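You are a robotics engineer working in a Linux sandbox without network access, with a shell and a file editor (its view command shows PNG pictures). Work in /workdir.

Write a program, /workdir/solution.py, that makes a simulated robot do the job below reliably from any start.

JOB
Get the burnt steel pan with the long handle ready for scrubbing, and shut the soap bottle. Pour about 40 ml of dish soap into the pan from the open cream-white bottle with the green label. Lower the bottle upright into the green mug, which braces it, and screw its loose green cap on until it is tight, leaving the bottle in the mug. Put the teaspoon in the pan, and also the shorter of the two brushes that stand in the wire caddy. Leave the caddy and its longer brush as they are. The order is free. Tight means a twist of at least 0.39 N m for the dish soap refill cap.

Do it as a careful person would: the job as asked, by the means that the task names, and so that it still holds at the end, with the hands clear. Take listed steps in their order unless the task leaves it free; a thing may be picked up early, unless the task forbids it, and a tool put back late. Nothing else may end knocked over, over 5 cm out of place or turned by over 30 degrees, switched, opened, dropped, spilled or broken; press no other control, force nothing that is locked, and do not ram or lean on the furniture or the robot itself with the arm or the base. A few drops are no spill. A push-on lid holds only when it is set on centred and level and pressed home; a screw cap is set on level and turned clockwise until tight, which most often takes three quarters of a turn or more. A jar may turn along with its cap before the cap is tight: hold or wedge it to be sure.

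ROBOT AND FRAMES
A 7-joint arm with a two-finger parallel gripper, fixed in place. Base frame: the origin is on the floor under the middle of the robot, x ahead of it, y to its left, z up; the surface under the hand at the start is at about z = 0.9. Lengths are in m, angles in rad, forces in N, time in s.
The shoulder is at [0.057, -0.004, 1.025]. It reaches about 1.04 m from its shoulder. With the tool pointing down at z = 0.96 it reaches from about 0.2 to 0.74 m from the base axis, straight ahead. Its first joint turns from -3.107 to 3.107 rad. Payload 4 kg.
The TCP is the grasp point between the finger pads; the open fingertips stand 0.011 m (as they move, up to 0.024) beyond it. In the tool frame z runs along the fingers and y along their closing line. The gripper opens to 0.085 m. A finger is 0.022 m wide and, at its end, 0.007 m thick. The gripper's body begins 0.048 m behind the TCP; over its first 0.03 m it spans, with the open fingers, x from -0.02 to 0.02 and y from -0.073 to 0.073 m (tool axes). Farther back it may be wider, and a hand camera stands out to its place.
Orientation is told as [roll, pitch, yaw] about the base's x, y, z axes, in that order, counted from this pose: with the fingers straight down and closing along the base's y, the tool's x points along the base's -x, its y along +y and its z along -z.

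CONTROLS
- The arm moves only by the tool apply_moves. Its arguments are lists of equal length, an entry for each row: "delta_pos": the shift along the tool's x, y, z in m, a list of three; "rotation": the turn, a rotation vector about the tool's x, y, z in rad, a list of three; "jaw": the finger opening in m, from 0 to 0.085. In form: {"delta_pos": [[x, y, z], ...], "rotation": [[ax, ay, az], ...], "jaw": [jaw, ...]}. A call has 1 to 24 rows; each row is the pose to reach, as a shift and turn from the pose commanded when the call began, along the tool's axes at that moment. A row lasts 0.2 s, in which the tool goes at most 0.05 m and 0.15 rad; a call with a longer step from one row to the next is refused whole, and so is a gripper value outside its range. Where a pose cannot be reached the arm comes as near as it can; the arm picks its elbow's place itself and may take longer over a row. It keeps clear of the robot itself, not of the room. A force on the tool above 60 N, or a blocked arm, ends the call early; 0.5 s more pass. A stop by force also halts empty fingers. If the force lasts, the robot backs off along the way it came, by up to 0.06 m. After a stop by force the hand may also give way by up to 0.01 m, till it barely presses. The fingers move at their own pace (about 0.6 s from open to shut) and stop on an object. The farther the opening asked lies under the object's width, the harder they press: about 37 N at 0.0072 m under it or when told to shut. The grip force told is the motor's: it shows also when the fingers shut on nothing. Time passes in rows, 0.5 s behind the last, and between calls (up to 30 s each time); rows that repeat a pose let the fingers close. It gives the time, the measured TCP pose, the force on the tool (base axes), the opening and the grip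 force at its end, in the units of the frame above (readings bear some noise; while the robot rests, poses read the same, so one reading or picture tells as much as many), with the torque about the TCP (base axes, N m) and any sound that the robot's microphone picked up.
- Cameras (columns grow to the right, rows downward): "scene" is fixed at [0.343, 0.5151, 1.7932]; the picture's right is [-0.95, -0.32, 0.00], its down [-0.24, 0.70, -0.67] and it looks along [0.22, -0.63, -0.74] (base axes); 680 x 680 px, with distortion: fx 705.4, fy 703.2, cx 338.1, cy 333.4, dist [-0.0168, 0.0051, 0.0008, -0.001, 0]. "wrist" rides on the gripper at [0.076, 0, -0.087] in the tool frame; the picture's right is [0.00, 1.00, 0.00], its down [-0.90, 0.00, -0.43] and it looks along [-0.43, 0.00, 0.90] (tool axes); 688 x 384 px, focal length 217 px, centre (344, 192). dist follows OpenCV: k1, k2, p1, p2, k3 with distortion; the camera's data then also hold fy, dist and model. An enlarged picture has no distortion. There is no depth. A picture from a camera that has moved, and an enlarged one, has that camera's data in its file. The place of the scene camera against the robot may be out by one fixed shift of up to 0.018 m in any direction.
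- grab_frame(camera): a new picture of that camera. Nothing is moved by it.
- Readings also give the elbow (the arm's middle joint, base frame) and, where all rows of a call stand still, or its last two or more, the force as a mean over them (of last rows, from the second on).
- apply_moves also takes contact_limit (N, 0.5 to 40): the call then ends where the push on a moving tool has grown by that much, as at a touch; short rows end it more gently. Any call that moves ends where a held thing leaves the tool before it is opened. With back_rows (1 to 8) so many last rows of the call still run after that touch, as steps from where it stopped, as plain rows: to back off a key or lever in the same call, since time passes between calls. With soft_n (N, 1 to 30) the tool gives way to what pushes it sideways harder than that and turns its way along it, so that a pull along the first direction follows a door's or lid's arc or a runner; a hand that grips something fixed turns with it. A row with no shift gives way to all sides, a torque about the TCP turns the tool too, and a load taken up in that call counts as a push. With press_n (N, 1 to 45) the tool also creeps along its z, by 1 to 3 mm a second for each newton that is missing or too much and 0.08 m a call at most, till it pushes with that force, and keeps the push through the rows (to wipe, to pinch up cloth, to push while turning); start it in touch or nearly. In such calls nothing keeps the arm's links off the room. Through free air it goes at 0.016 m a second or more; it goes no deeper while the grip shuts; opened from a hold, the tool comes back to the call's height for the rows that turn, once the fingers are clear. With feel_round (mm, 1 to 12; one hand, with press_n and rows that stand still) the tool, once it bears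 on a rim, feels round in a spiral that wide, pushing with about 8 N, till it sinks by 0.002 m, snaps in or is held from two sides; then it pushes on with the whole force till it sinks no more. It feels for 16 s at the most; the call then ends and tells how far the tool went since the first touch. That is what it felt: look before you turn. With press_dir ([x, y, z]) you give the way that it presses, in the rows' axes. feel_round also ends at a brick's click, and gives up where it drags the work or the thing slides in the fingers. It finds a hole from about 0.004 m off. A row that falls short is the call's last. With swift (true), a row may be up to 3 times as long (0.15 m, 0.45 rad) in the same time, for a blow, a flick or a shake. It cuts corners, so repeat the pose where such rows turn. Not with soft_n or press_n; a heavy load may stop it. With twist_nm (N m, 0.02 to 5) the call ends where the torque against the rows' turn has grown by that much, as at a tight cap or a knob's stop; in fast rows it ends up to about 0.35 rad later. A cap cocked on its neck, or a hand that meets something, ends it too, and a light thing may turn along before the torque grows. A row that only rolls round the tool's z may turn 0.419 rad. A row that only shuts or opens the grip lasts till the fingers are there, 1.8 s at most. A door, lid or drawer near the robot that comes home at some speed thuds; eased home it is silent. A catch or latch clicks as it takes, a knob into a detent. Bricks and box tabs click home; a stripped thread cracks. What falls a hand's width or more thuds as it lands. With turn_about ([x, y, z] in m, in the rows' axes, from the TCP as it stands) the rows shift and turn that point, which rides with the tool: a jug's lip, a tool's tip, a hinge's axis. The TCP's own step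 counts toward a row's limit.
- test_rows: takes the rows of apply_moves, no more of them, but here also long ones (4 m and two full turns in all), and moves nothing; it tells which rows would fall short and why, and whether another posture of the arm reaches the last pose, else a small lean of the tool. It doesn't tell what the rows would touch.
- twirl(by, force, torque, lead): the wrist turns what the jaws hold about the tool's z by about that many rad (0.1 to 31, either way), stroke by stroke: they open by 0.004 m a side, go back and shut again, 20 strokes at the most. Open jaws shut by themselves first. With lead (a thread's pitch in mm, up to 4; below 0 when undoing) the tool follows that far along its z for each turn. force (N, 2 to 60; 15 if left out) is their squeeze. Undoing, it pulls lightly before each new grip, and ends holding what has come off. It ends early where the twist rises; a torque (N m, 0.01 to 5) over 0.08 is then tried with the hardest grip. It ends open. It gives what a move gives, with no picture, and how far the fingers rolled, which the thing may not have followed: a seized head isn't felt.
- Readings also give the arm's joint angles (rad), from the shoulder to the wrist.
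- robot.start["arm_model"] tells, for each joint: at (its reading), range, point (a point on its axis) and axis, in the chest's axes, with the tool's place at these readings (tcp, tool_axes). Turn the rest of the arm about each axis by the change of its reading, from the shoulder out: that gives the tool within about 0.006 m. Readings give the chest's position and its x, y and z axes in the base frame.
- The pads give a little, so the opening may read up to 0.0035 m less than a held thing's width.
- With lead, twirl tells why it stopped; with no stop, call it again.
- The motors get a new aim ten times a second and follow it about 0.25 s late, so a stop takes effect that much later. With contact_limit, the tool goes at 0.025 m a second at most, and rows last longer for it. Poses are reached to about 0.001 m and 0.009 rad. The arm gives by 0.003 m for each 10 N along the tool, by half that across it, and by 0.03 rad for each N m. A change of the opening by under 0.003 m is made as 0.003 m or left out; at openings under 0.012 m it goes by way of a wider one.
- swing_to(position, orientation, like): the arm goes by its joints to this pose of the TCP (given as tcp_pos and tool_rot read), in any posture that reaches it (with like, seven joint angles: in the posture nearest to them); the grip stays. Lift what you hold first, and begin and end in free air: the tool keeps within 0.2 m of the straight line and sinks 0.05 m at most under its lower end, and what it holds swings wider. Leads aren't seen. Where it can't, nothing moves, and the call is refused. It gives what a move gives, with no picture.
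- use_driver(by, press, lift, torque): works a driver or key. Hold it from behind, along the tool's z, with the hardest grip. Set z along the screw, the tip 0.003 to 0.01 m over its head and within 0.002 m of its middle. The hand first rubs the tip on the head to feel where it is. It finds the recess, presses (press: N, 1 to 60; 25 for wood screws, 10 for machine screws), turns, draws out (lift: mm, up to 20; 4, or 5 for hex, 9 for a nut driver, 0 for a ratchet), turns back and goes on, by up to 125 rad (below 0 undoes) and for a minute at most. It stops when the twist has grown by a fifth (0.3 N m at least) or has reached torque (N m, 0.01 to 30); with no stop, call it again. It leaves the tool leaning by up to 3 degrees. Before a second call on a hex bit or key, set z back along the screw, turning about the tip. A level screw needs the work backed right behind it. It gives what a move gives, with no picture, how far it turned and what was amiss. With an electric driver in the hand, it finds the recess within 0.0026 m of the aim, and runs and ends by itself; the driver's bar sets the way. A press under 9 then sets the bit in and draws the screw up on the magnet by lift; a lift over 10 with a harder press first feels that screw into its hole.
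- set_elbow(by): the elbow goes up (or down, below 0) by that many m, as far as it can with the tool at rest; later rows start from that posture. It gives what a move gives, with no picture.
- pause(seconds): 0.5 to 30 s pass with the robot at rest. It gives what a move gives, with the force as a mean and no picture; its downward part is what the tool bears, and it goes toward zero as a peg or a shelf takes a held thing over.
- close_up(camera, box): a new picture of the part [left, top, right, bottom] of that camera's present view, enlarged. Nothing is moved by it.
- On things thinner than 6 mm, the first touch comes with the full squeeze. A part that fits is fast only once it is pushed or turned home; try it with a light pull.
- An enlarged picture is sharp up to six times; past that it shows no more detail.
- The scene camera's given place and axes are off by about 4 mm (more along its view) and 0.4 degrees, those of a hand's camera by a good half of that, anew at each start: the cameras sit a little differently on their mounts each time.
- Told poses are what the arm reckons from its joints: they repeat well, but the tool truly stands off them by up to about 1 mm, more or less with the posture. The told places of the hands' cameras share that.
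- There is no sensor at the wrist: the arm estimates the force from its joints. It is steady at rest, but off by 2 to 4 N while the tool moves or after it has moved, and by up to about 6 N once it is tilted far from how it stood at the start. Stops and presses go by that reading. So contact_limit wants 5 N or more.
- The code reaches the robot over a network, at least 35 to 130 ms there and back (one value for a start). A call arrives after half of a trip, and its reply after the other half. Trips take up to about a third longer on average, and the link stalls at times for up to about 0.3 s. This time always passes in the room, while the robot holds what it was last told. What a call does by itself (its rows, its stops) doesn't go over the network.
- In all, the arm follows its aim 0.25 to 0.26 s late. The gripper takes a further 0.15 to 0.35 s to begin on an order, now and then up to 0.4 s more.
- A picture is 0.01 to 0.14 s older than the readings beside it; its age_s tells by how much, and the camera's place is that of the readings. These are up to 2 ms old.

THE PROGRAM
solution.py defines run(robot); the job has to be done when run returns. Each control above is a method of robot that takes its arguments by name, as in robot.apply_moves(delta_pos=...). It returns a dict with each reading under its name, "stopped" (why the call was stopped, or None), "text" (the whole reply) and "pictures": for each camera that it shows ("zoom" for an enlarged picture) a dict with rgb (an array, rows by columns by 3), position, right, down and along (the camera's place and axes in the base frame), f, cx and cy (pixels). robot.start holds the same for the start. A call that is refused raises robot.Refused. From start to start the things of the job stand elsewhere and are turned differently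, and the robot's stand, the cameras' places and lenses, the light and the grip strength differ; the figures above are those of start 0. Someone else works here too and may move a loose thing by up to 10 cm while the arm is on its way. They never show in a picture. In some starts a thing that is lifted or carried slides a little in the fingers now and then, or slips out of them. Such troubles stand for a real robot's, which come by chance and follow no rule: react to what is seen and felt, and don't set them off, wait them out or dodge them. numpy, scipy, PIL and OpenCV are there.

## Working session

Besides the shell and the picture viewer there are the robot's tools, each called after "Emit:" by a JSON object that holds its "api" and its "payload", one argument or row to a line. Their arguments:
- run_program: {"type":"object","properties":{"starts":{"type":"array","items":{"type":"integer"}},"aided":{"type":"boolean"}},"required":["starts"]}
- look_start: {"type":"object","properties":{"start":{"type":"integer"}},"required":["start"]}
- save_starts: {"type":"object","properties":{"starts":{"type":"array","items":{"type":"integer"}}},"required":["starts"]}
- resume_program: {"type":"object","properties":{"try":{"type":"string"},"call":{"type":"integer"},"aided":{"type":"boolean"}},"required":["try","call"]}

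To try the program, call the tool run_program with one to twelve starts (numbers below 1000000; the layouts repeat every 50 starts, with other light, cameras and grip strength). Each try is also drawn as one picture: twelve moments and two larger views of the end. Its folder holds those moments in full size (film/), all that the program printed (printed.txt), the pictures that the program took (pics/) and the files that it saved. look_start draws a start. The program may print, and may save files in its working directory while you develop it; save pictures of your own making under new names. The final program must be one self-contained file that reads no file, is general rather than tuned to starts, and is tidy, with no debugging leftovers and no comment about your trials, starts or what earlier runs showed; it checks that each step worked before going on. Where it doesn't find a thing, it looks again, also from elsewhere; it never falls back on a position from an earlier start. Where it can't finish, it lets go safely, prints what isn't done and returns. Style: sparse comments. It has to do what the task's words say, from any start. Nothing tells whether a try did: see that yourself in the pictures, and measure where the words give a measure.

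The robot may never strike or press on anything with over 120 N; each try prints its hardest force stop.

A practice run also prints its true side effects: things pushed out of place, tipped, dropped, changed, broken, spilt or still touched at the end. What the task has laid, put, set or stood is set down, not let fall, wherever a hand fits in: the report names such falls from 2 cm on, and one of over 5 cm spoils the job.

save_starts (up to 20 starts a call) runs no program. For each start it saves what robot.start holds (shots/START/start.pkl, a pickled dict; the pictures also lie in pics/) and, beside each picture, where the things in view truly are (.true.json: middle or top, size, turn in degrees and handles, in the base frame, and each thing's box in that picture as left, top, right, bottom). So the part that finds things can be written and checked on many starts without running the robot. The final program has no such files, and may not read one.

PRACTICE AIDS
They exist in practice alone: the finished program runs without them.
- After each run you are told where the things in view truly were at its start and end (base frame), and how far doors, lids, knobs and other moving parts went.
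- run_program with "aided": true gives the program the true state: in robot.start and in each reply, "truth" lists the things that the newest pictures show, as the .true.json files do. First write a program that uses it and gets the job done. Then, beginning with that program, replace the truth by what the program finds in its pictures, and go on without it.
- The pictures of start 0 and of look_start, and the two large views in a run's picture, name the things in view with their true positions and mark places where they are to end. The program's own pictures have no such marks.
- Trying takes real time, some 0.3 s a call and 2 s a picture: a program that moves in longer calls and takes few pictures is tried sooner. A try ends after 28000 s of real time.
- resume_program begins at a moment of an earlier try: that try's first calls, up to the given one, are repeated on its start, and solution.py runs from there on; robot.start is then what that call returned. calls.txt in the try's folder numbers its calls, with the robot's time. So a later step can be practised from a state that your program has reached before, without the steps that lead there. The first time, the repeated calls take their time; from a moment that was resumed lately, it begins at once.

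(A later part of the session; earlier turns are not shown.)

Emit:
{"api": "run_program", "payload": {
  "starts": [591,593,594,585,582,587],
  "aided": true
}}

```text
start 591: the program ran to its end; ended at 443 s after 281 calls; force stops 0; side effects: dish brush was pushed out of place; picture: runs/051_start591/film.png
truly, at the start (base frame, m): dish soap refill bottle middle [0.661, -0.024, 0.995], turned -62.0 degrees; burnt milk pan middle [0.874, -0.236, 0.949], turned -72.0 degrees; used mug middle [0.414, -0.368, 0.947], turned -77.0 degrees; used teaspoon middle [0.636, -0.169, 0.907], turned 46.0 degrees; coconut fibre pot brush middle [0.813, 0.235, 1.004], turned 130.0 degrees; dish soap refill cap middle [0.53, -0.05, 0.909], turned -90.0 degrees
truly, at the end (base frame, m): dish soap refill bottle middle [0.412, -0.348, 1.002], turned -165.0 degrees; burnt milk pan middle [0.874, -0.236, 0.949], turned -71.0 degrees; used mug middle [0.413, -0.366, 0.947], turned -85.0 degrees; used teaspoon middle [0.865, -0.191, 0.948], turned 153.0 degrees; coconut fibre pot brush middle [0.865, -0.164, 0.957], turned 120.0 degrees; soap pump middle [0.847, 0.128, 1.051], slid to -0.0 (shut 0.0, open 0.011); pump collar middle [0.854, 0.128, 0.985], turned -91.0 degrees; soap dispenser middle [0.854, 0.128, 0.98], turned -91.0 degrees; clip jaw middle [0.776, 0.169, 0.928], turned to -0.0 degrees (shut -20.0, open 24.0); wire hanging clip middle [0.801, 0.17, 0.936], turned -90.0 degrees; greasy dinner plate middle [0.625, -0.42, 0.912], turned -90.0 degrees; dish soap refill cap middle [0.412, -0.348, 1.092], turned -121.0 degrees; wire sink caddy middle [0.863, 0.185, 0.958], turned -91.0 degrees; striped knitted scrubber middle [0.777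, 0.173, 0.863], its own corners [[0.775, 0.217, 0.817], [0.773, 0.141, 0.808], [0.787, 0.13, 0.908], [0.781, 0.204, 0.918]], 16% lying open; used teacup middle [0.85, -0.515, 0.931], turned -60.0 degrees; wooden dish brush middle [0.882, 0.255, 1.02], turned 81.0 degrees
truly, parts that move: tap spout turns from 0 (shut) to 55 (open) degrees: 0 at the start, 0 to 0 on the way, 0 at the end; cutlery unit drawer slides from 0 (shut) to 565 (open) mm: 0 at the start, 0 to 0 on the way, 0 at the end; soap pump slides from 0 (shut) to 11 (open) mm: -0 at the start, -0 to -0 on the way, -0 at the end; clip jaw turns from -20 (shut) to 24 (open) degrees: -0 at the start, -0 to -0 on the way, -0 at the end; tap lever turns from 0 (shut) to 18 (open) degrees: 0 at the start, 0 to 0 on the way, 0 at the end; tap heat hub turns from 0 (shut) to 70 (open) degrees: -0 at the start, -0 to -0 on the way, -0 at the end
The soap step was broken off: the bottle was not where the hand went for it.
standing 305.3 0.0
dose -1 100 4.3 34 305.9 272.9 True
dose -1 49 4.7 7 272.9 265.9 True
hollow 0.21 None
cap on [-0.5  0.1 -9.7] [-1.5  0.  28.1]
twists 0.14 0 0.0
twists 0.19 6 0.48
JUMP 252 brush/draw_brush/feel/go long [0.86, 0.24, 1.03] [0.865, 0.249, 1.02] 23
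Soap poured: 37 ml. Twist on the cap: 0.48 N m.

start 593: the program ran to its end; ended at 424 s after 257 calls; force stops 0; side effects: none; picture: runs/051_start593/film.png
truly, at the start (base frame, m): dish soap refill bottle middle [0.657, -0.086, 0.995], turned -16.0 degrees; burnt milk pan middle [0.86, -0.295, 0.949], turned -84.0 degrees; used mug middle [0.314, -0.2, 0.947], turned 122.0 degrees; used teaspoon middle [0.626, -0.256, 0.907], turned 34.0 degrees; coconut fibre pot brush middle [0.813, 0.185, 1.004], turned 130.0 degrees; dish soap refill cap middle [0.53, -0.1, 0.909], turned -90.0 degrees
truly, at the end (base frame, m): dish soap refill bottle middle [0.332, -0.214, 1.002], turned -108.0 degrees; burnt milk pan middle [0.86, -0.295, 0.949], turned -84.0 degrees; used mug middle [0.329, -0.196, 0.947], turned 101.0 degrees; used teaspoon middle [0.875, -0.244, 0.947], turned -175.0 degrees; coconut fibre pot brush middle [0.869, -0.213, 0.961], turned 103.0 degrees; soap pump middle [0.841, 0.076, 1.051], slid to -0.0 (shut 0.0, open 0.011); pump collar middle [0.848, 0.076, 0.985], turned -91.0 degrees; soap dispenser middle [0.848, 0.076, 0.98], turned -91.0 degrees; wire hanging clip middle [0.797, 0.117, 0.935], turned -90.0 degrees; clip jaw middle [0.773, 0.116, 0.924], turned to -0.0 degrees (shut -20.0, open 24.0); greasy dinner plate middle [0.625, -0.47, 0.912], turned -90.0 degrees; wooden dish brush middle [0.86, 0.19, 1.03], turned 146.0 degrees; wire sink caddy middle [0.855, 0.133, 0.958], turned -90.0 degrees; dish soap refill cap middle [0.332, -0.214, 1.092], turned -109.0 degrees; striped knitted scrubber middle [0.779, 0.12, 0.86], its own corners [[0.776, 0.163, 0.813], [0.777, 0.087, 0.805], [0.785,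 0.076, 0.906], [0.778, 0.151, 0.915]], 14% lying open; used teacup middle [0.85, -0.565, 0.931], turned -60.0 degrees
truly, parts that move: tap spout turns from 0 (shut) to 55 (open) degrees: 0 at the start, 0 to 0 on the way, 0 at the end; cutlery unit drawer slides from 0 (shut) to 565 (open) mm: 0 at the start, 0 to 0 on the way, 0 at the end; soap pump slides from 0 (shut) to 11 (open) mm: -0 at the start, -0 to -0 on the way, -0 at the end; clip jaw turns from -20 (shut) to 24 (open) degrees: -0 at the start, -0 to -0 on the way, -0 at the end; tap lever turns from 0 (shut) to 18 (open) degrees: 0 at the start, 0 to 0 on the way, 0 at the end; tap heat hub turns from 0 (shut) to 70 (open) degrees: -0 at the start, -0 to -0 on the way, -0 at the end
standing 298.9 0.0
dose -1 106 3.5 34 299.6 265.9 True
dose -1 49 4.7 7 266.5 260.8 True
hollow 0.3 None
cap on [ 0.1  0.1 -9.4] [ 0.2  0.  26.4]
twists -0.13 0 0.0
twists -0.06 6 0.53
Soap poured: 37 ml. Twist on the cap: 0.53 N m.

start 594: the program ran to its end; ended at 437 s after 284 calls; force stops 0; side effects: none; picture: runs/051_start594/film.png
truly, at the start (base frame, m): dish soap refill bottle middle [0.708, -0.056, 0.995], turned -11.0 degrees; burnt milk pan middle [0.859, -0.111, 0.949], turned -78.0 degrees; used mug middle [0.274, -0.137, 0.947], turned 170.0 degrees; used teaspoon middle [0.623, -0.15, 0.907], turned -6.0 degrees; coconut fibre pot brush middle [0.813, 0.235, 1.004], turned 130.0 degrees; tap spout middle [0.723, 0.418, 1.193], turned to 0.0 degrees (shut 0.0, open 55.0)
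truly, at the end (base frame, m): dish soap refill bottle middle [0.292, -0.141, 1.002], turned -116.0 degrees; burnt milk pan middle [0.859, -0.111, 0.949], turned -78.0 degrees; used mug middle [0.275, -0.136, 0.947], turned 165.0 degrees; used teaspoon middle [0.852, -0.046, 0.941], turned 21.0 degrees; coconut fibre pot brush middle [0.855, -0.021, 0.963], turned 114.0 degrees; soap pump middle [0.841, 0.127, 1.051], slid to -0.0 (shut 0.0, open 0.011); pump collar middle [0.848, 0.127, 0.985], turned -91.0 degrees; soap dispenser middle [0.848, 0.127, 0.98], turned -91.0 degrees; wooden dish brush middle [0.859, 0.241, 1.03], turned 145.0 degrees; wire hanging clip middle [0.796, 0.167, 0.935], turned -90.0 degrees; clip jaw middle [0.772, 0.166, 0.924], turned to -0.0 degrees (shut -20.0, open 24.0); wire sink caddy middle [0.855, 0.184, 0.958], turned -90.0 degrees; striped knitted scrubber middle [0.779, 0.17, 0.86], its own corners [[0.776, 0.213, 0.813], [0.778, 0.138, 0.805], [0.785, 0.127, 0.906], [0.777, 0.201, 0.914]], 13% lying open; wooden chopping board middle [0.931, 0.31, 1.093], turned -90.0 degrees; tap lever middle [0.832, 0.33, 1.033], turned to 0.0 degrees (shut 0.0, open 18.0); tap heat hub middle [0.82, 0.355, 0.997], turned to -0.0 degrees (shut 0.0, open 70.0)
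truly, parts that move: tap spout turns from 0 (shut) to 55 (open) degrees: 0 at the start, 0 to 0 on the way, 0 at the end; cutlery unit drawer slides from 0 (shut) to 565 (open) mm: 0 at the start, 0 to 0 on the way, 0 at the end; soap pump slides from 0 (shut) to 11 (open) mm: -0 at the start, -0 to -0 on the way, -0 at the end; clip jaw turns from -20 (shut) to 24 (open) degrees: -0 at the start, -0 to -0 on the way, -0 at the end; tap lever turns from 0 (shut) to 18 (open) degrees: 0 at the start, 0 to 0 on the way, 0 at the end; tap heat hub turns from 0 (shut) to 70 (open) degrees: -0 at the start, -0 to -0 on the way, -0 at the end
standing 299.6 0.0
dose 1 107 3.5 35 298.3 260.2 True
dose 1 38 4.3 3 261.5 254.5 True
hollow 0.31 None
cap on [-0.8  0.1 -9.4] [-0.5 -0.  27.4]
twists 0.01 0 0.0
twists 0.01 6 0.53
Soap poured: 42 ml. Twist on the cap: 0.53 N m.

start 585: the program ran to its end; ended at 626 s after 398 calls; force stops 0; side effects: teaspoon was dropped, not set down; used teaspoon was let fall 7 cm into its place; picture: runs/051_start585/film.png
truly, at the start (base frame, m): dish soap refill bottle middle [0.354, -0.56, 0.995], turned -60.0 degrees; burnt milk pan middle [0.443, -0.705, 0.949], turned -136.0 degrees; used mug middle [0.009, -0.439, 0.947], turned -25.0 degrees; used teaspoon middle [0.243, -0.629, 0.907], turned 60.0 degrees; coconut fibre pot brush middle [0.67, -0.479, 1.004], turned 85.0 degrees; dish soap refill cap middle [0.269, -0.481, 0.909], turned -135.0 degrees
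truly, at the end (base frame, m): dish soap refill bottle middle [-0.007, -0.431, 1.002], turned -3.0 degrees; burnt milk pan middle [0.443, -0.705, 0.949], turned -136.0 degrees; used mug middle [0.008, -0.441, 0.947], turned -33.0 degrees; used teaspoon middle [0.403, -0.676, 0.907], turned 75.0 degrees; coconut fibre pot brush middle [0.512, -0.66, 0.959], turned 80.0 degrees; soap pump middle [0.616, -0.576, 1.051], slid to -0.0 (shut 0.0, open 0.011); pump collar middle [0.62, -0.581, 0.985], turned -138.0 degrees; soap dispenser middle [0.62, -0.581, 0.98], turned -138.0 degrees; wooden dish brush middle [0.71, -0.512, 1.03], turned 99.0 degrees; wire hanging clip middle [0.613, -0.516, 0.935], turned -135.0 degrees; clip jaw middle [0.595, -0.499, 0.925], turned to -0.0 degrees (shut -20.0, open 24.0); wire sink caddy middle [0.667, -0.547, 0.958], turned -137.0 degrees; striped knitted scrubber middle [0.6, -0.5, 0.861], its own corners [[0.628, -0.468, 0.814], [0.575, -0.522, 0.807], [0.575, -0.536, 0.907], [0.622, -0.478, 0.915]], 16% lying open; wooden chopping board middle [0.807, -0.51, 1.093], turned -135.0 degrees; tap lever middle [0.751, -0.426, 1.033], turned to 0.0 degrees (shut 0.0, open 18.0); tap heat hub middle [0.76, -0.4, 0.997], turned to -0.0 degrees (shut 0.0, open 70.0)
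truly, parts that move: tap spout turns from 0 (shut) to 55 (open) degrees: 0 at the start, 0 to 0 on the way, 0 at the end; soap pump slides from 0 (shut) to 11 (open) mm: -0 at the start, -0 to -0 on the way, -0 at the end; clip jaw turns from -20 (shut) to 24 (open) degrees: -0 at the start, -0 to -0 on the way, -0 at the end; tap lever turns from 0 (shut) to 18 (open) degrees: 0 at the start, 0 to 0 on the way, 0 at the end; cutlery unit drawer slides from 0 (shut) to 565 (open) mm: 0 at the start, 0 to 0 on the way, 0 at the end; tap heat hub turns from 0 (shut) to 70 (open) degrees: -0 at the start, -0 to -0 on the way, -0 at the end
standing 298.3 0.0
dose 1 104 3.7 34 298.9 268.4 True
dose 1 59 3.9 9 271.6 264.6 False
The soap step was broken off: the bottle does not go down into the mug.
standing 263.4 34.9
dose 1 39 4.5 3 258.3 243.0 False
The soap step was broken off: the dose is not measured out.
standing 259.6 38.8
hollow 0.25 None
cap on [ 0.2 -0.1 -9.4] [-0.1  0.  26.6]
twists -0.15 0 0.0
twists -0.21 6 0.51
The spoon step was broken off: stopped in row 13: the held thing left the tool.
The spoon step was broken off: there is no room for the hand.
The spoon step was broken off: there is no room for the hand.
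The spoon step was broken off: there is no room for the hand.
The spoon step was broken off: there is no room for the hand.
The spoon step was broken off: there is no room for the hand.
Not done: putting the teaspoon in the pan (there is no room for the hand).
Soap poured: 39 ml. Twist on the cap: 0.51 N m.

start 582: the program ran to its end; ended at 428 s after 253 calls; force stops 0; side effects: none; picture: runs/051_start582/film.png
truly, at the start (base frame, m): dish soap refill bottle middle [0.672, -0.126, 0.995], turned 125.0 degrees; burnt milk pan middle [0.877, -0.239, 0.949], turned -80.0 degrees; used mug middle [0.366, -0.36, 0.947], turned 88.0 degrees; used teaspoon middle [0.647, -0.264, 0.907], turned 38.0 degrees; coconut fibre pot brush middle [0.813, 0.135, 1.004], turned 130.0 degrees; dish soap refill cap middle [0.53, -0.15, 0.909], turned -90.0 degrees
truly, at the end (base frame, m): dish soap refill bottle middle [0.365, -0.378, 1.002], turned 15.0 degrees; burnt milk pan middle [0.877, -0.239, 0.949], turned -80.0 degrees; used mug middle [0.368, -0.36, 0.947], turned 82.0 degrees; used teaspoon middle [0.885, -0.181, 0.945], turned -163.0 degrees; coconut fibre pot brush middle [0.874, -0.151, 0.958], turned 158.0 degrees; soap pump middle [0.841, 0.027, 1.051], slid to -0.0 (shut 0.0, open 0.011); pump collar middle [0.848, 0.027, 0.985], turned -91.0 degrees; soap dispenser middle [0.848, 0.027, 0.98], turned -91.0 degrees; wooden dish brush middle [0.86, 0.141, 1.03], turned 145.0 degrees; wire hanging clip middle [0.797, 0.067, 0.935], turned -90.0 degrees; clip jaw middle [0.773, 0.067, 0.924], turned to -0.0 degrees (shut -20.0, open 24.0); wire sink caddy middle [0.855, 0.084, 0.958], turned -90.0 degrees; striped knitted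 scrubber middle [0.779, 0.07, 0.86], its own corners [[0.776, 0.113, 0.813], [0.778, 0.037, 0.805], [0.785, 0.027, 0.906], [0.777, 0.101, 0.914]], 14% lying open; wooden chopping board middle [0.931, 0.21, 1.093], turned -90.0 degrees; tap lever middle [0.832, 0.23, 1.033], turned to 0.0 degrees (shut 0.0, open 18.0); tap heat hub middle [0.82, 0.255, 0.997], turned to -0.0 degrees (shut 0.0, open 70.0)
truly, parts that move: tap spout turns from 0 (shut) to 55 (open) degrees: 0 at the start, 0 to 0 on the way, 0 at the end; cutlery unit drawer slides from 0 (shut) to 565 (open) mm: 0 at the start, 0 to 0 on the way, 0 at the end; soap pump slides from 0 (shut) to 11 (open) mm: -0 at the start, -0 to -0 on the way, -0 at the end; clip jaw turns from -20 (shut) to 24 (open) degrees: -0 at the start, -0 to -0 on the way, -0 at the end; tap lever turns from 0 (shut) to 18 (open) degrees: 0 at the start, 0 to 0 on the way, 0 at the end; tap heat hub turns from 0 (shut) to 70 (open) degrees: -0 at the start, -0 to -0 on the way, -0 at the end
standing 295.1 0.0
dose 1 102 4.1 34 293.9 259.6 True
dose 1 48 4.5 6 259.6 252.6 True
hollow 0.29 None
cap on [ 0.9  1.  -9.7] [ 0.6 -0.  26.1]
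twists -0.04 0 0.0
twists -0.03 6 0.52
Soap poured: 38 ml. Twist on the cap: 0.52 N m.

start 587: the program ran to its end; ended at 449 s after 260 calls; force stops 0; side effects: none; picture: runs/051_start587/film.png
truly, at the start (base frame, m): dish soap refill bottle middle [0.496, -0.13, 0.995], turned -10.0 degrees; burnt milk pan middle [0.757, -0.146, 0.949], turned 170.0 degrees; used mug middle [0.237, -0.11, 0.947], turned 111.0 degrees; used teaspoon middle [0.484, -0.203, 0.907], turned 175.0 degrees; coconut fibre pot brush middle [0.763, 0.235, 1.004], turned 130.0 degrees; dish soap refill cap middle [0.48, -0.05, 0.909], turned -90.0 degrees
truly, at the end (base frame, m): dish soap refill bottle middle [0.245, -0.123, 1.002], turned -91.0 degrees; burnt milk pan middle [0.757, -0.146, 0.949], turned 171.0 degrees; used mug middle [0.242, -0.106, 0.947], turned 100.0 degrees; used teaspoon middle [0.837, -0.186, 0.944], turned 171.0 degrees; coconut fibre pot brush middle [0.844, -0.159, 0.963], turned 81.0 degrees; soap pump middle [0.791, 0.127, 1.051], slid to -0.0 (shut 0.0, open 0.011); pump collar middle [0.798, 0.127, 0.985], turned -91.0 degrees; soap dispenser middle [0.798, 0.127, 0.98], turned -91.0 degrees; wire hanging clip middle [0.747, 0.168, 0.935], turned -90.0 degrees; clip jaw middle [0.722, 0.167, 0.924], turned to -0.0 degrees (shut -20.0, open 24.0); wooden dish brush middle [0.81, 0.241, 1.03], turned 145.0 degrees; wire sink caddy middle [0.805, 0.185, 0.958], turned -90.0 degrees; greasy dinner plate middle [0.575, -0.42, 0.912], turned -90.0 degrees; used teacup middle [0.8, -0.515, 0.931], turned -60.0 degrees; striped knitted scrubber middle [0.729, 0.17, 0.86], its own corners [[0.726, 0.213, 0.813], [0.728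, 0.138, 0.805], [0.735, 0.127, 0.906], [0.727, 0.202, 0.914]], 13% lying open
truly, parts that move: tap spout turns from 0 (shut) to 55 (open) degrees: 0 at the start, 0 to 0 on the way, 0 at the end; soap pump slides from 0 (shut) to 11 (open) mm: -0 at the start, -0 to -0 on the way, -0 at the end; clip jaw turns from -20 (shut) to 24 (open) degrees: -0 at the start, -0 to -0 on the way, -0 at the end; cutlery unit drawer slides from 0 (shut) to 565 (open) mm: 0 at the start, 0 to 0 on the way, 0 at the end; tap lever turns from 0 (shut) to 18 (open) degrees: 0 at the start, 0 to 0 on the way, 0 at the end; tap heat hub turns from 0 (shut) to 70 (open) degrees: -0 at the start, -0 to -0 on the way, -0 at the end
standing 297.0 0.0
dose -1 107 3.5 35 298.3 263.4 True
dose -1 49 3.9 6 263.4 255.1 True
hollow 0.31 None
cap on [ 0.1 -0.3 -9.5] [-0.8 -0.  26.7]
twists 0.02 0 0.0
twists -0.02 6 0.54
Soap poured: 40 ml. Twist on the cap: 0.54 N m.
```

```bash
cd /workdir/dev; ls; wc -l src/*.py; cat fake300.txt | tail -20
```

```text
__pycache__
ax.npy
ax.pkl
bx.sh
caps.py
collect.py
common.py
creep.py
data.py
dbg.py
e.py
e1.py
e10.py
e2.py
e3.py
e4.py
e5.py
e6.py
e7.py
e8.py
e9.py
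ed.py
elb.py
elb2.py
elb3.py
ends.py
ex_air.txt
ex_tight.txt
fake.py
fake300.txt
fake50.txt
fake_more.py
fin.py
final_041.py
final_042.py
final_046.py
hc.pkl
hc.py
hc2.py
kin0.py
l.py
lg.sh
lib0.py
pv.py
pw.py
r1.py
r2.py
r3.py
r4.py
r5.py
r6.py
r7.py
rec.py
res.py
sh.py
src
src_040
src_046
src_old
stub.py
sv.py
t.py
t1.py
t10.py
t11.py
t12.py
t13.py
t14.py
t15.py
t2.py
t3.py
t4.py
t5.py
t6.py
t7.py
t8.py
t9.py
tax.py
tax0.py
tc.py
tcal.py
tcapon.py
tk.py
tlev.py
tm.py
tplan.py
tprof.py
trel.py
tunw.py
tw.sh
tws.py
v.py
x1.py
x2.py
x3.py
   172 src/a_base.py
   286 src/b_arm.py
   147 src/c_cam.py
   204 src/d_a_score.py
   268 src/d_fit.py
   346 src/e_eyes.py
   179 src/f_plan.py
   436 src/g_job.py
  2038 total
    result = (True, func(*args, **kwds))
                    ~~~~^^^^^^^^^^^^^^^
  File "/workdir/dev/fake.py", line 13, in one
    if W.clearance(np.array([[*(p+0.02*UP),r]]),('counter',))>0.01 and (p-W0.at['cap'])@np.cross(UP,W.inward)<0.05 and (p-W0.at['caddy'])@W.inward>-0.56: break
       ~~~~~~~~~~~^^^^^^^^^^^^^^^^^^^^^^^^^^^^^^^^^^^^^^^^^^^
  File "<string>", line 245, in clearance
  File "<string>", line 245, in <genexpr>
  File "<string>", line 237, in distances
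KeyError: 'pan'
"""

The above exception was the direct cause of the following exception:

Traceback (most recent call last):
  File "/workdir/dev/fake.py", line 58, in <module>
    for l in Pool(2).imap(one,eval(sys.argv[1])):
             ~~~~~~~~~~~~^^^^^^^^^^^^^^^^^^^^^^^
KeyError: 'pan'
```

```bash
cd /workdir/dev; cat src/g_job.py
```

```text
class Job:
    def __init__(self, robot):
        self.world = World()
        self.arm = Arm(robot, self.world)
        self.eyes = Eyes(robot, self.arm, self.world)
        self.plan = Planner(self.arm, self.world)
        self.held = self.rest = self.hold = self.full = self.floor = None
        self.poured, self.eagerness = 0.0, 6.0
        self.idle, self.seated, self.missed = [], [], {}

    def close_in(self, name, ready, grasp):
        """Goes from the ready pose to the grasp, as long as the thing is seen to stay where it was."""
        arm, world = self.arm, self.world
        planned = world.at[name]
        # Near pictures aren't asked again where they have once missed a thing that had not moved.
        sure = name in self.missed and apart(self.missed.pop(name), planned) < 0.005
        for share in (1 / 3, 2 / 3, 1.0) if name == "bottle" else (1.0,):
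            if not (sure or self.eyes.check(name, 0.007)):
                return False
            p = ready[0] + share * (grasp[0] - ready[0]) + (world.at[name] - planned) * [1, 1, 0]
            if arm.feel(p, grasp[1], limit=12.0, step=0.005):
                return False
        arm.settle(p, grasp[1])
        return sure or self.eyes.check(name, 0.007)

    def clasp(self, name):
        arm = self.arm
        arm.grip(0.0)
        self.held, self.rest = name, (arm.p, arm.R)
        if not self.holding():
            raise Trouble(f"the fingers did not close on the {name}")

    def holding(self):
        return abs(self.arm.width - WIDTHS[self.held]) < 0.0045

    def take(self, name, ready, grasp):
        place, facing = self.world.at[name], self.world.facing.get(name)
        self.arm.grip(JAWS[name])
        self.arm.travel(*ready)
        if not self.close_in(name, ready, grasp):
            self.arm.go(*ready, step=0.02)
            self.world.note(name, place, facing)
            self.missed[name] = place
            raise Trouble(f"the {name} was not where the hand went for it")
        self.clasp(name)

    def lift(self, poses, step=0.015):
        if not self.arm.trace(poses, step=step) or not self.holding():
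            raise Trouble(f"the {self.held} did not come up with the hand")
        self.world.at.pop(self.held, None)

    def release(self):
        """Opens the fingers and draws them back."""
        arm = self.arm
        arm.grip(max(JAWS[self.held], min(arm.width + 0.01, OPEN)))
        self.world.at[self.held] = above(arm.p)
        self.held, arm.load = None, NOTHING
        arm.withdraw(arm.p - 0.08 * arm.R[:, 2])

    def put_down(self):
        """Sets the held thing down on a free spot of the counter."""
        arm = self.arm
        spot = self.plan.free_spot(0.04)
        if self.held == "bottle":
            way, azimuth = self.plan.stand(self.hold, spot, ("counter",))
            arm.move(way, step=0.025, swivel=0.09)
            p, R = self.hold.upright(spot - 0.01 * UP, azimuth)
        else:
            over, (p, R) = self.plan.set_down(self.rest, spot, JAWS[self.held])
            arm.travel(*over)
        arm.feel(p - 0.001 * UP, R, limit=7.0, step=0.005)
        self.release()

    def let_go(self):
        """Frees the hand after a trouble and lifts it clear."""
        arm = self.arm
        arm.wait(1.0)
        if self.held and self.holding() and apart(arm.p, self.rest[0]) > 0.02:
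            with contextlib.suppress(Trouble):
                self.put_down()
        if self.held:
            if arm.width > 0.003:
                arm.feel(np.r_[arm.p[:2], self.rest[0][2]], limit=7.0, step=0.005)
            self.release()
        arm.rise()
        arm.grip(OPEN)

    def gauge(self, view):
        p, R = view.hand()
        level = soap_level(view, p + R @ self.hold.seen, R @ self.hold.axis)
        return level and millilitres(level)

    def take_bottle(self):
        """Grips the standing bottle and reads how much has been poured from it."""
        self.eyes.find("bottle")
        self.take("bottle", *self.plan.bottle_grasp())
        seen, view = self.eyes.gripped_mouth()
        self.hold = Hold(seen, view.hand()[1].T @ UP)
        self.arm.load = self.hold.spheres()
        volume = self.gauge(view)
        if volume is None:
            raise Trouble("the soap in the bottle is not seen")
        self.full = self.full or volume
        self.poured = self.full - volume
        say("standing", round(volume, 1), round(self.poured, 1))

    def regard_bottle(self, bumped=False):
        """Whether the bottle has kept its place in the fingers, and the millilitres in it."""
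        seen, view = self.eyes.held_mouth(self.hold.seen)
        steady = self.hold.steady(seen)
        log("held", (1000 * (seen - self.hold.seen)).round(1))
        self.hold = self.hold.slid(seen, bumped)
        self.arm.load = self.hold.spheres()
        return steady, self.gauge(view)

    def carry(self, poses, name):
        self.arm.move(poses, step=0.025, swivel=0.09)
        if self.eyes.moved(name):
            raise Trouble(f"the {name} has been moved")

    def slant(self):
        return np.arccos(min((self.arm.R @ self.hold.axis)[2], 1.0))

    def tip(self, stance, wanted):
        """Holds the bottle over its brim for as long as the wanted millilitres need; gives the excess and the time."""
        arm, volume = self.arm, self.full - self.poured
        brim = brim_angle(volume)
        angle = brim_angle(volume + self.eagerness - optimize.brentq(lambda x: outflow(x, 3.9) - wanted, 1, 300))

        def rolled(angles):
            return [self.hold.tipped(*stance, a) for a in angles]

        try:
            self.carry(rolled(np.linspace(0, brim - 0.25, 15)), "pan")
            arm.move(rolled([brim - 0.15, brim - 0.06, brim]))
            arm.trace(rolled([angle]))
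            excess = max(volume - capacity(self.slant()) + self.eagerness, 1.0)
            seconds = 0.9 + 0.2 * np.arange(20)
            count = int(np.abs(outflow(excess, seconds) - wanted).argmin())
            self.poured += outflow(excess, seconds[count])
            back = through([(arm.p, arm.R)] + rolled(self.slant() - 0.1 * np.arange(1, 6)), 0.04, 0.14)[1:6]
            arm.rows([(arm.p, arm.R)] * count + back)
        finally:
            arm.trace(rolled(np.linspace(max(self.slant() - 0.1, 0.0), 0, 10)))
        arm.wait(1.0)
        return excess, seconds[count]

    def pour(self):
        """Pours dose by dose; False where the reading is in doubt or the bottle needs a new grip."""
        first = self.hold
        for _ in range(8):
            poured, lacking = self.poured, DOSE - self.poured
            if lacking < LEEWAY:
                return True
            self.arm.lift_elbow()
            way, stance = self.plan.pour(self.hold, brim_angle(self.full - poured) + 0.12)
            self.arm.move(way, step=0.025, swivel=0.09)
            steady, before = self.regard_bottle()
            if np.linalg.norm(self.hold.seen - first.seen) > 0.015:
                break
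            if not steady:
                continue
            excess, seconds = self.tip(stance, 0.88 * lacking - 1.0)
            steady, after = self.regard_bottle()
            say("dose", stance[2], round(excess), round(seconds, 1), round(self.poured - poured), before and round(before, 1), after and round(after, 1), steady)
            expected = self.poured - poured
            if not (steady and before and after and 0.7 * expected - 2.5 < before - after < 1.3 * expected + 6):
                break
            self.poured = poured + (1 - FILM) * (before - after)
            self.eagerness += optimize.brentq(lambda x: outflow(x, seconds) - max(before - after, 2.0), 1, 500) - excess
        return False

    def stand_in_mug(self):
        """Lowers the bottle till it stands, trying round about where it meets the mug's rim."""
        arm, place = self.arm, above(self.world.at["mug"], MUG_FLOOR)
        arm.lift_elbow()
        way, azimuth = self.plan.stand(self.hold, place, ("counter", "mug", "cap", "spoon"))
        self.carry(way, "mug")
        for ahead, aside in ((0, 0), (1, 0), (-1, 0), (0, 1), (0, -1), (2, 0), (-2, 0)):
            self.regard_bottle(bumped=bool(ahead or aside))
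            spot = place + 0.004 * turn(azimuth * UP) @ [ahead, aside, 0]
            over = self.hold.upright(above(spot, MUG_H + 0.01), azimuth)
            arm.settle(*over)
            arm.feel(*self.hold.upright(above(spot, -0.004), azimuth), limit=7.0, step=0.005)
            log("foot", (arm.p + arm.R @ self.hold.foot).round(4))
            if not self.holding():
                break
            if (arm.p + arm.R @ self.hold.foot)[2] < COUNTER + 0.02:
                return
            arm.go(*over, step=0.01)
        raise Trouble("the bottle does not go down into the mug")

    def soap(self):
        self.eyes.find("pan")
        if not self.world.braced():
            self.eyes.find("mug")
        self.take_bottle()
        measured = self.world.braced() and self.poured > DOSE - LEEWAY
        if not measured:
            self.lift([(above(self.arm.p, BOTTLE_GRIP_H + CARRY_H), self.arm.R)])
            measured = self.pour()
            self.stand_in_mug()
        self.release()
        if not self.eyes.bottle_in_mug():
            self.eyes.find("mug")
            raise Trouble("the bottle does not stand in the mug")
        if not measured:
            raise Trouble("the dose is not measured out")

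    def right_cap(self):
        """Finds the cap and, where it has fallen over, turns it till it lies on its opening."""
        for _ in range(5):
            self.arm.grip(OPEN)
            self.eyes.find("cap")
            opening = self.eyes.cap_opening()
            if opening[2] < -0.5:
                return
            grasp, rest = self.plan.cap_turn(opening)
            self.take("cap", *grasp)
            self.lift([(self.arm.p + 0.05 * UP, self.arm.R)])
            self.rest = rest
            self.put_down()
        raise Trouble("the cap does not come to lie on its opening")

    def slip_on(self, under, R):
        """Feels for the neck's rim, hooks the slanted cap over it and levels it; gives the opening's place, or None."""
        arm, mouth = self.arm, self.world.at["bottle"] + BOTTLE_H * UP
        way = unit(R[:, 0] * [1, 1, 0])

        def pose(ahead, height, slant=0.0):
            slanted = R @ turn([0, -slant, 0])
            return mouth + ahead * way + height * UP - slanted @ under, slanted

        arm.move([pose(0.011, 0.02)], step=0.02)
        if not arm.feel(*pose(0.011, -0.013), step=0.002):
            return None
        under = under + (mouth - arm.p - arm.R @ under)[2] * R.T @ UP
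        arm.move([pose(0.004, 0.012)], step=0.01)
        under = self.eyes.held_cap(under)
        arm.move([pose(0.004, 0.012, CAP_SLANT)])
        hooked = [pose(0.004, 0.001, CAP_SLANT)] * 2 + [pose(-0.0025, -0.001, 0.92 * CAP_SLANT)] * 2
        arm.trace(hooked + [pose(-0.0025, -0.005), pose(0.0, -0.007), pose(0.0, -0.016)], 0.002, 0.05, contact_limit=7.0)
        say("cap on", (1000 * (arm.p + arm.R @ under - mouth)).round(1), (1000 * under).round(1))
        return arm.p + arm.R @ under if (arm.p + arm.R @ under - mouth)[2] < -0.006 else None

    def set_cap(self):
        """Puts the cap on the neck, unless it is there, and gives it its first turn."""
        arm, world = self.arm, self.world
        self.eyes.find("bottle")
        if self.eyes.cap_on_bottle():
            return
        self.right_cap()
        self.take("cap", *self.plan.cap_grasp())
        level, under = arm.R, self.eyes.held_cap(arm.R.T @ (world.at["cap"] - arm.p) * [1, 0, 1])
        self.lift([(arm.p - 0.05 * arm.R[:, 2], arm.R)])
        arm.load = np.array([[*(under + level.T @ UP * CAP_H / 2), CAP_R + 0.002]])
        R = self.plan.over_neck(level, under, CAP_SLANT, JAWS["cap"])
        ready = world.at["bottle"] + (BOTTLE_H + 0.055) * UP - R @ under - 0.018 * R[:, 0] * [1, 1, 0]
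        arm.travel(ready, R)
        for _ in range(3):
            if not self.eyes.check("bottle", 0.02):
                raise Trouble("the bottle's mouth is not seen under the cap")
            centre = self.slip_on(under, R)
            if centre is not None:
                turns = [turn(-angle * UP) for angle in NOTCHES]
                arm.rows([(centre + T @ (arm.p - centre), T @ arm.R) for T in turns],
                         press_n=15, press_dir=(-arm.R.T @ UP).tolist())
                return self.release()
            arm.move([(arm.p + 0.02 * UP, arm.R), (ready, R)], step=0.02)
        raise Trouble("the cap does not go on the neck")

    def notch(self, p, R, turned):
        """Turns the hand clockwise from the given axes; gives the twist that the arm then reads."""
        arm = self.arm
        arm.rows(between((arm.p, arm.R), (p, turn(-turned * UP) @ R), 0.01, 0.08))
        return arm.torque[2]

    def twist(self):
        """The twist on the seated cap, counted from what the arm reads for the same turns in free air."""
        return float(np.mean(self.seated) - np.mean(self.idle)) if self.seated else 0.0

    def tight(self):
        return len(self.seated) > 5 and self.twist() > TIGHT

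    def turned_enough(self):
        # A longer strain could turn the mug along.
        return self.tight() or len(self.seated) > 18

    def palm_round(self, p, R):
        """One stroke with the palm on the cap, whose push also holds the bottle fast. A seated cap sinks no more."""
        arm, heights = self.arm, []
        if arm.feel(p + 0.01 * UP, R, limit=10.0, step=0.005):
            return
        self.idle += [self.notch(p + 0.01 * UP, R, turned) for turned in NOTCHES[1::2]]
        arm.settle(p + 0.008 * UP, R)
        if not arm.feel(p - 0.008 * UP, R, step=0.002):
            return
        arm.rows([(arm.p, arm.R)] * 8, press_n=45)
        for turned in NOTCHES:
            if self.turned_enough() or arm.stopped or apart(arm.p, p) > 0.007:
                return
            shift = np.r_[0.25 * (p - arm.p)[:2], np.clip(0.00025 * (arm.force[2] - PRESS), -0.003, 0.003)]
            twist = self.notch(arm.p + shift, R, turned)
            log("twist", arm.torque, arm.force.round(1), (1000 * (arm.p - p)).round(1))
            heights = heights[-7:] + [arm.p[2]]
            sinking = len(heights) < 8 or np.polyfit(NOTCHES[:8] / (2 * np.pi), heights, 1)[0] < -0.4 * CAP_PITCH
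            if not sinking and twist - np.mean(self.idle) > TIGHT / 2:
                self.seated.append(twist)

    def cap(self):
        arm, world = self.arm, self.world
        if not world.braced():
            raise Trouble("the bottle does not stand in the mug")
        self.set_cap()
        arm.grip(OPEN)
        R = self.plan.over_neck(tool_axes(0.0), np.array([0.0, 0.0, CAPPED_H - BOTTLE_H - PALM]), 0.0, OPEN)
        for _ in range(5):
            arm.travel(world.at["bottle"] + (CAPPED_H + 0.07) * UP, R)
            if not self.eyes.cap_on_bottle():
                raise Trouble("the cap is not seen on the bottle")
            if self.turned_enough():
                break
            self.palm_round(world.at["bottle"] + (CAPPED_H - PALM) * UP, R)
            say("twists", round(np.mean(self.idle[-10:]), 2), len(self.seated), round(self.twist(), 2))
            arm.withdraw(above(arm.p, MUG_FLOOR + CAPPED_H + 0.07))
        if not self.tight():
            raise Trouble("the cap was not felt to get tight")

    def take_rod(self, name):
        """Picks the spoon or the brush off the counter; gives its middle and the way to its head in the tool's axes."""
        arm, world = self.arm, self.world
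        self.eyes.find(name)
        self.take(name, *self.plan.rod_grasp(name))
        middle, way = above(world.at[name], SIGHTS[name][0]) - arm.p, heading(world.facing[name])
        self.lift([(arm.p + 0.05 * UP, arm.R)])
        return arm.R.T @ middle * [1, 0, 1], unit(arm.R.T @ way * [1, 0, 1])

    def draw_brush(self, axis):
        """Draws the short brush out of the caddy, forward from under the long one; gives the same as take_rod."""
        arm, inward = self.arm, self.world.inward
        left = np.cross(UP, inward)
        R = tool_axes(azimuth_of(inward), 1.42, -0.6 * axis @ left)
        p = above(self.world.at["caddy"], BRUSH_GRIP_H) - 0.014 * R[:, 2]
        self.world.at.pop("brush", None)
        arm.grip(JAWS["brush"])
        arm.move([(p - 0.06 * inward, R)])
        if arm.feel(p, R, limit=10.0, step=0.005) and not arm.near(p, R, 0.004, 0.05):
            arm.go(p - 0.08 * inward, R, step=0.02)
            raise Trouble("the way to the brush is blocked")
        arm.grip(0.024)
        self.clasp("brush")
        leant = turn(-0.06 * left) @ R
        self.lift([(p + 0.03 * axis, R), (p + 0.066 * axis - 0.006 * inward, leant),
                   (p + 0.085 * axis - 0.025 * inward, leant)], step=0.005)
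        self.rest = above(p, 0.03), tool_axes(0.0)
        arm.move([(arm.p - 0.1 * inward + 0.02 * UP, arm.R)], step=0.02)
        return np.array([0.0, 0.0, 0.014]), unit(R.T @ axis * [1, 0, 1])

    def lay(self, end, along, slope, aside):
        """Stands the held rod's end on the pan's floor and lets it lean on the rim."""
        arm = self.arm
        for _ in range(4):
            over, (p, R) = self.plan.lay(end, along, slope, aside, JAWS[self.held])
            arm.travel(*over)
            if not self.eyes.moved("pan"):
                arm.feel(p + 0.025 * UP, R, limit=8.0, step=0.005) or arm.feel(p, R, limit=5.0)
                log("laid", (arm.p - p).round(4), bool(arm.stopped), arm.width)
                if not self.holding() or (arm.p[2] < p[2] + 0.03 and not self.eyes.moved("pan")):
                    return self.release()
                arm.move([over], step=0.02)
            self.eyes.find("pan")
        raise Trouble(f"the {self.held} does not go down into the pan")

    def stowed(self, name):
        """Whether the thing, let go of over the pan, has come to lie in it since the last look."""
        at, before = self.world.at, self.floor
        self.arm.grip(OPEN)
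        self.floor = self.eyes.pan_floor()
        if before is None or name not in at or apart(at[name], at["pan"]) > 0.1 or not differ(before, self.floor):
            return False
        del at[name]
        return True

    def spoon(self):
        if self.stowed("spoon"):
            return
        middle, way = self.take_rod("spoon")
        along = way * np.sign(way[0])
        self.arm.load = beads(middle - 0.06 * along, middle + 0.03 * along, 0.008, 8)
        self.lay(middle - (SPOON_L / 2 - 0.003) * along, along, 0.6, -0.022)
        if not self.stowed("spoon"):
            raise Trouble("the spoon is not seen in the pan")

    def brush(self):
        if self.stowed("brush"):
            return
        axis = self.eyes.standing_brush()
        middle, way = self.take_rod("brush") if axis is None else self.draw_brush(axis)
        along = way * np.sign(way[0])
        self.arm.load = np.vstack([beads(middle - 0.07 * way, middle + 0.02 * way, BRUSH_R, 8),
                                   [*(middle + 0.054 * way), 0.02]])
        self.lay(middle - (BRUSH_L / 2 - 0.003) * along + [0, 0, 0.007], along, 0.5, 0.01)
        if not self.stowed("brush"):
            raise Trouble("the brush is not seen in the pan")

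    def attempt(self, step, tries):
        """Runs a step till it works; gives the last trouble where it never does."""
        troubles = (Trouble, ValueError, self.arm.robot.Refused)
        for _ in range(tries):
            try:
                return step()
            except troubles as trouble:
                last = trouble
                print(f"The {step.__name__} step was broken off: {trouble}.")
                log("TROUBLE", step.__name__, trouble, (self.arm.stopped or "")[:60])
            with contextlib.suppress(*troubles):
                self.let_go()
        return last


def run(robot):
    job = Job(robot)
    trouble = job.attempt(job.eyes.survey, 3)
    if trouble:
        print(f"Nothing is done: {trouble}.")
        return
    for step, tries, task in ((job.soap, 10, "pouring the soap and standing the bottle in the mug"),
                              (job.cap, 6, "screwing the cap on"), (job.spoon, 6, "putting the teaspoon in the pan"),
                              (job.brush, 6, "putting the short brush in the pan")):
        trouble = job.attempt(step, tries)
        if trouble:
            print(f"Not done: {task} ({trouble}).")
    job.attempt(job.let_go, 1)
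    print(f"Soap poured: {job.poured:.0f} ml. Twist on the cap: {job.twist():.2f} N m.")
```

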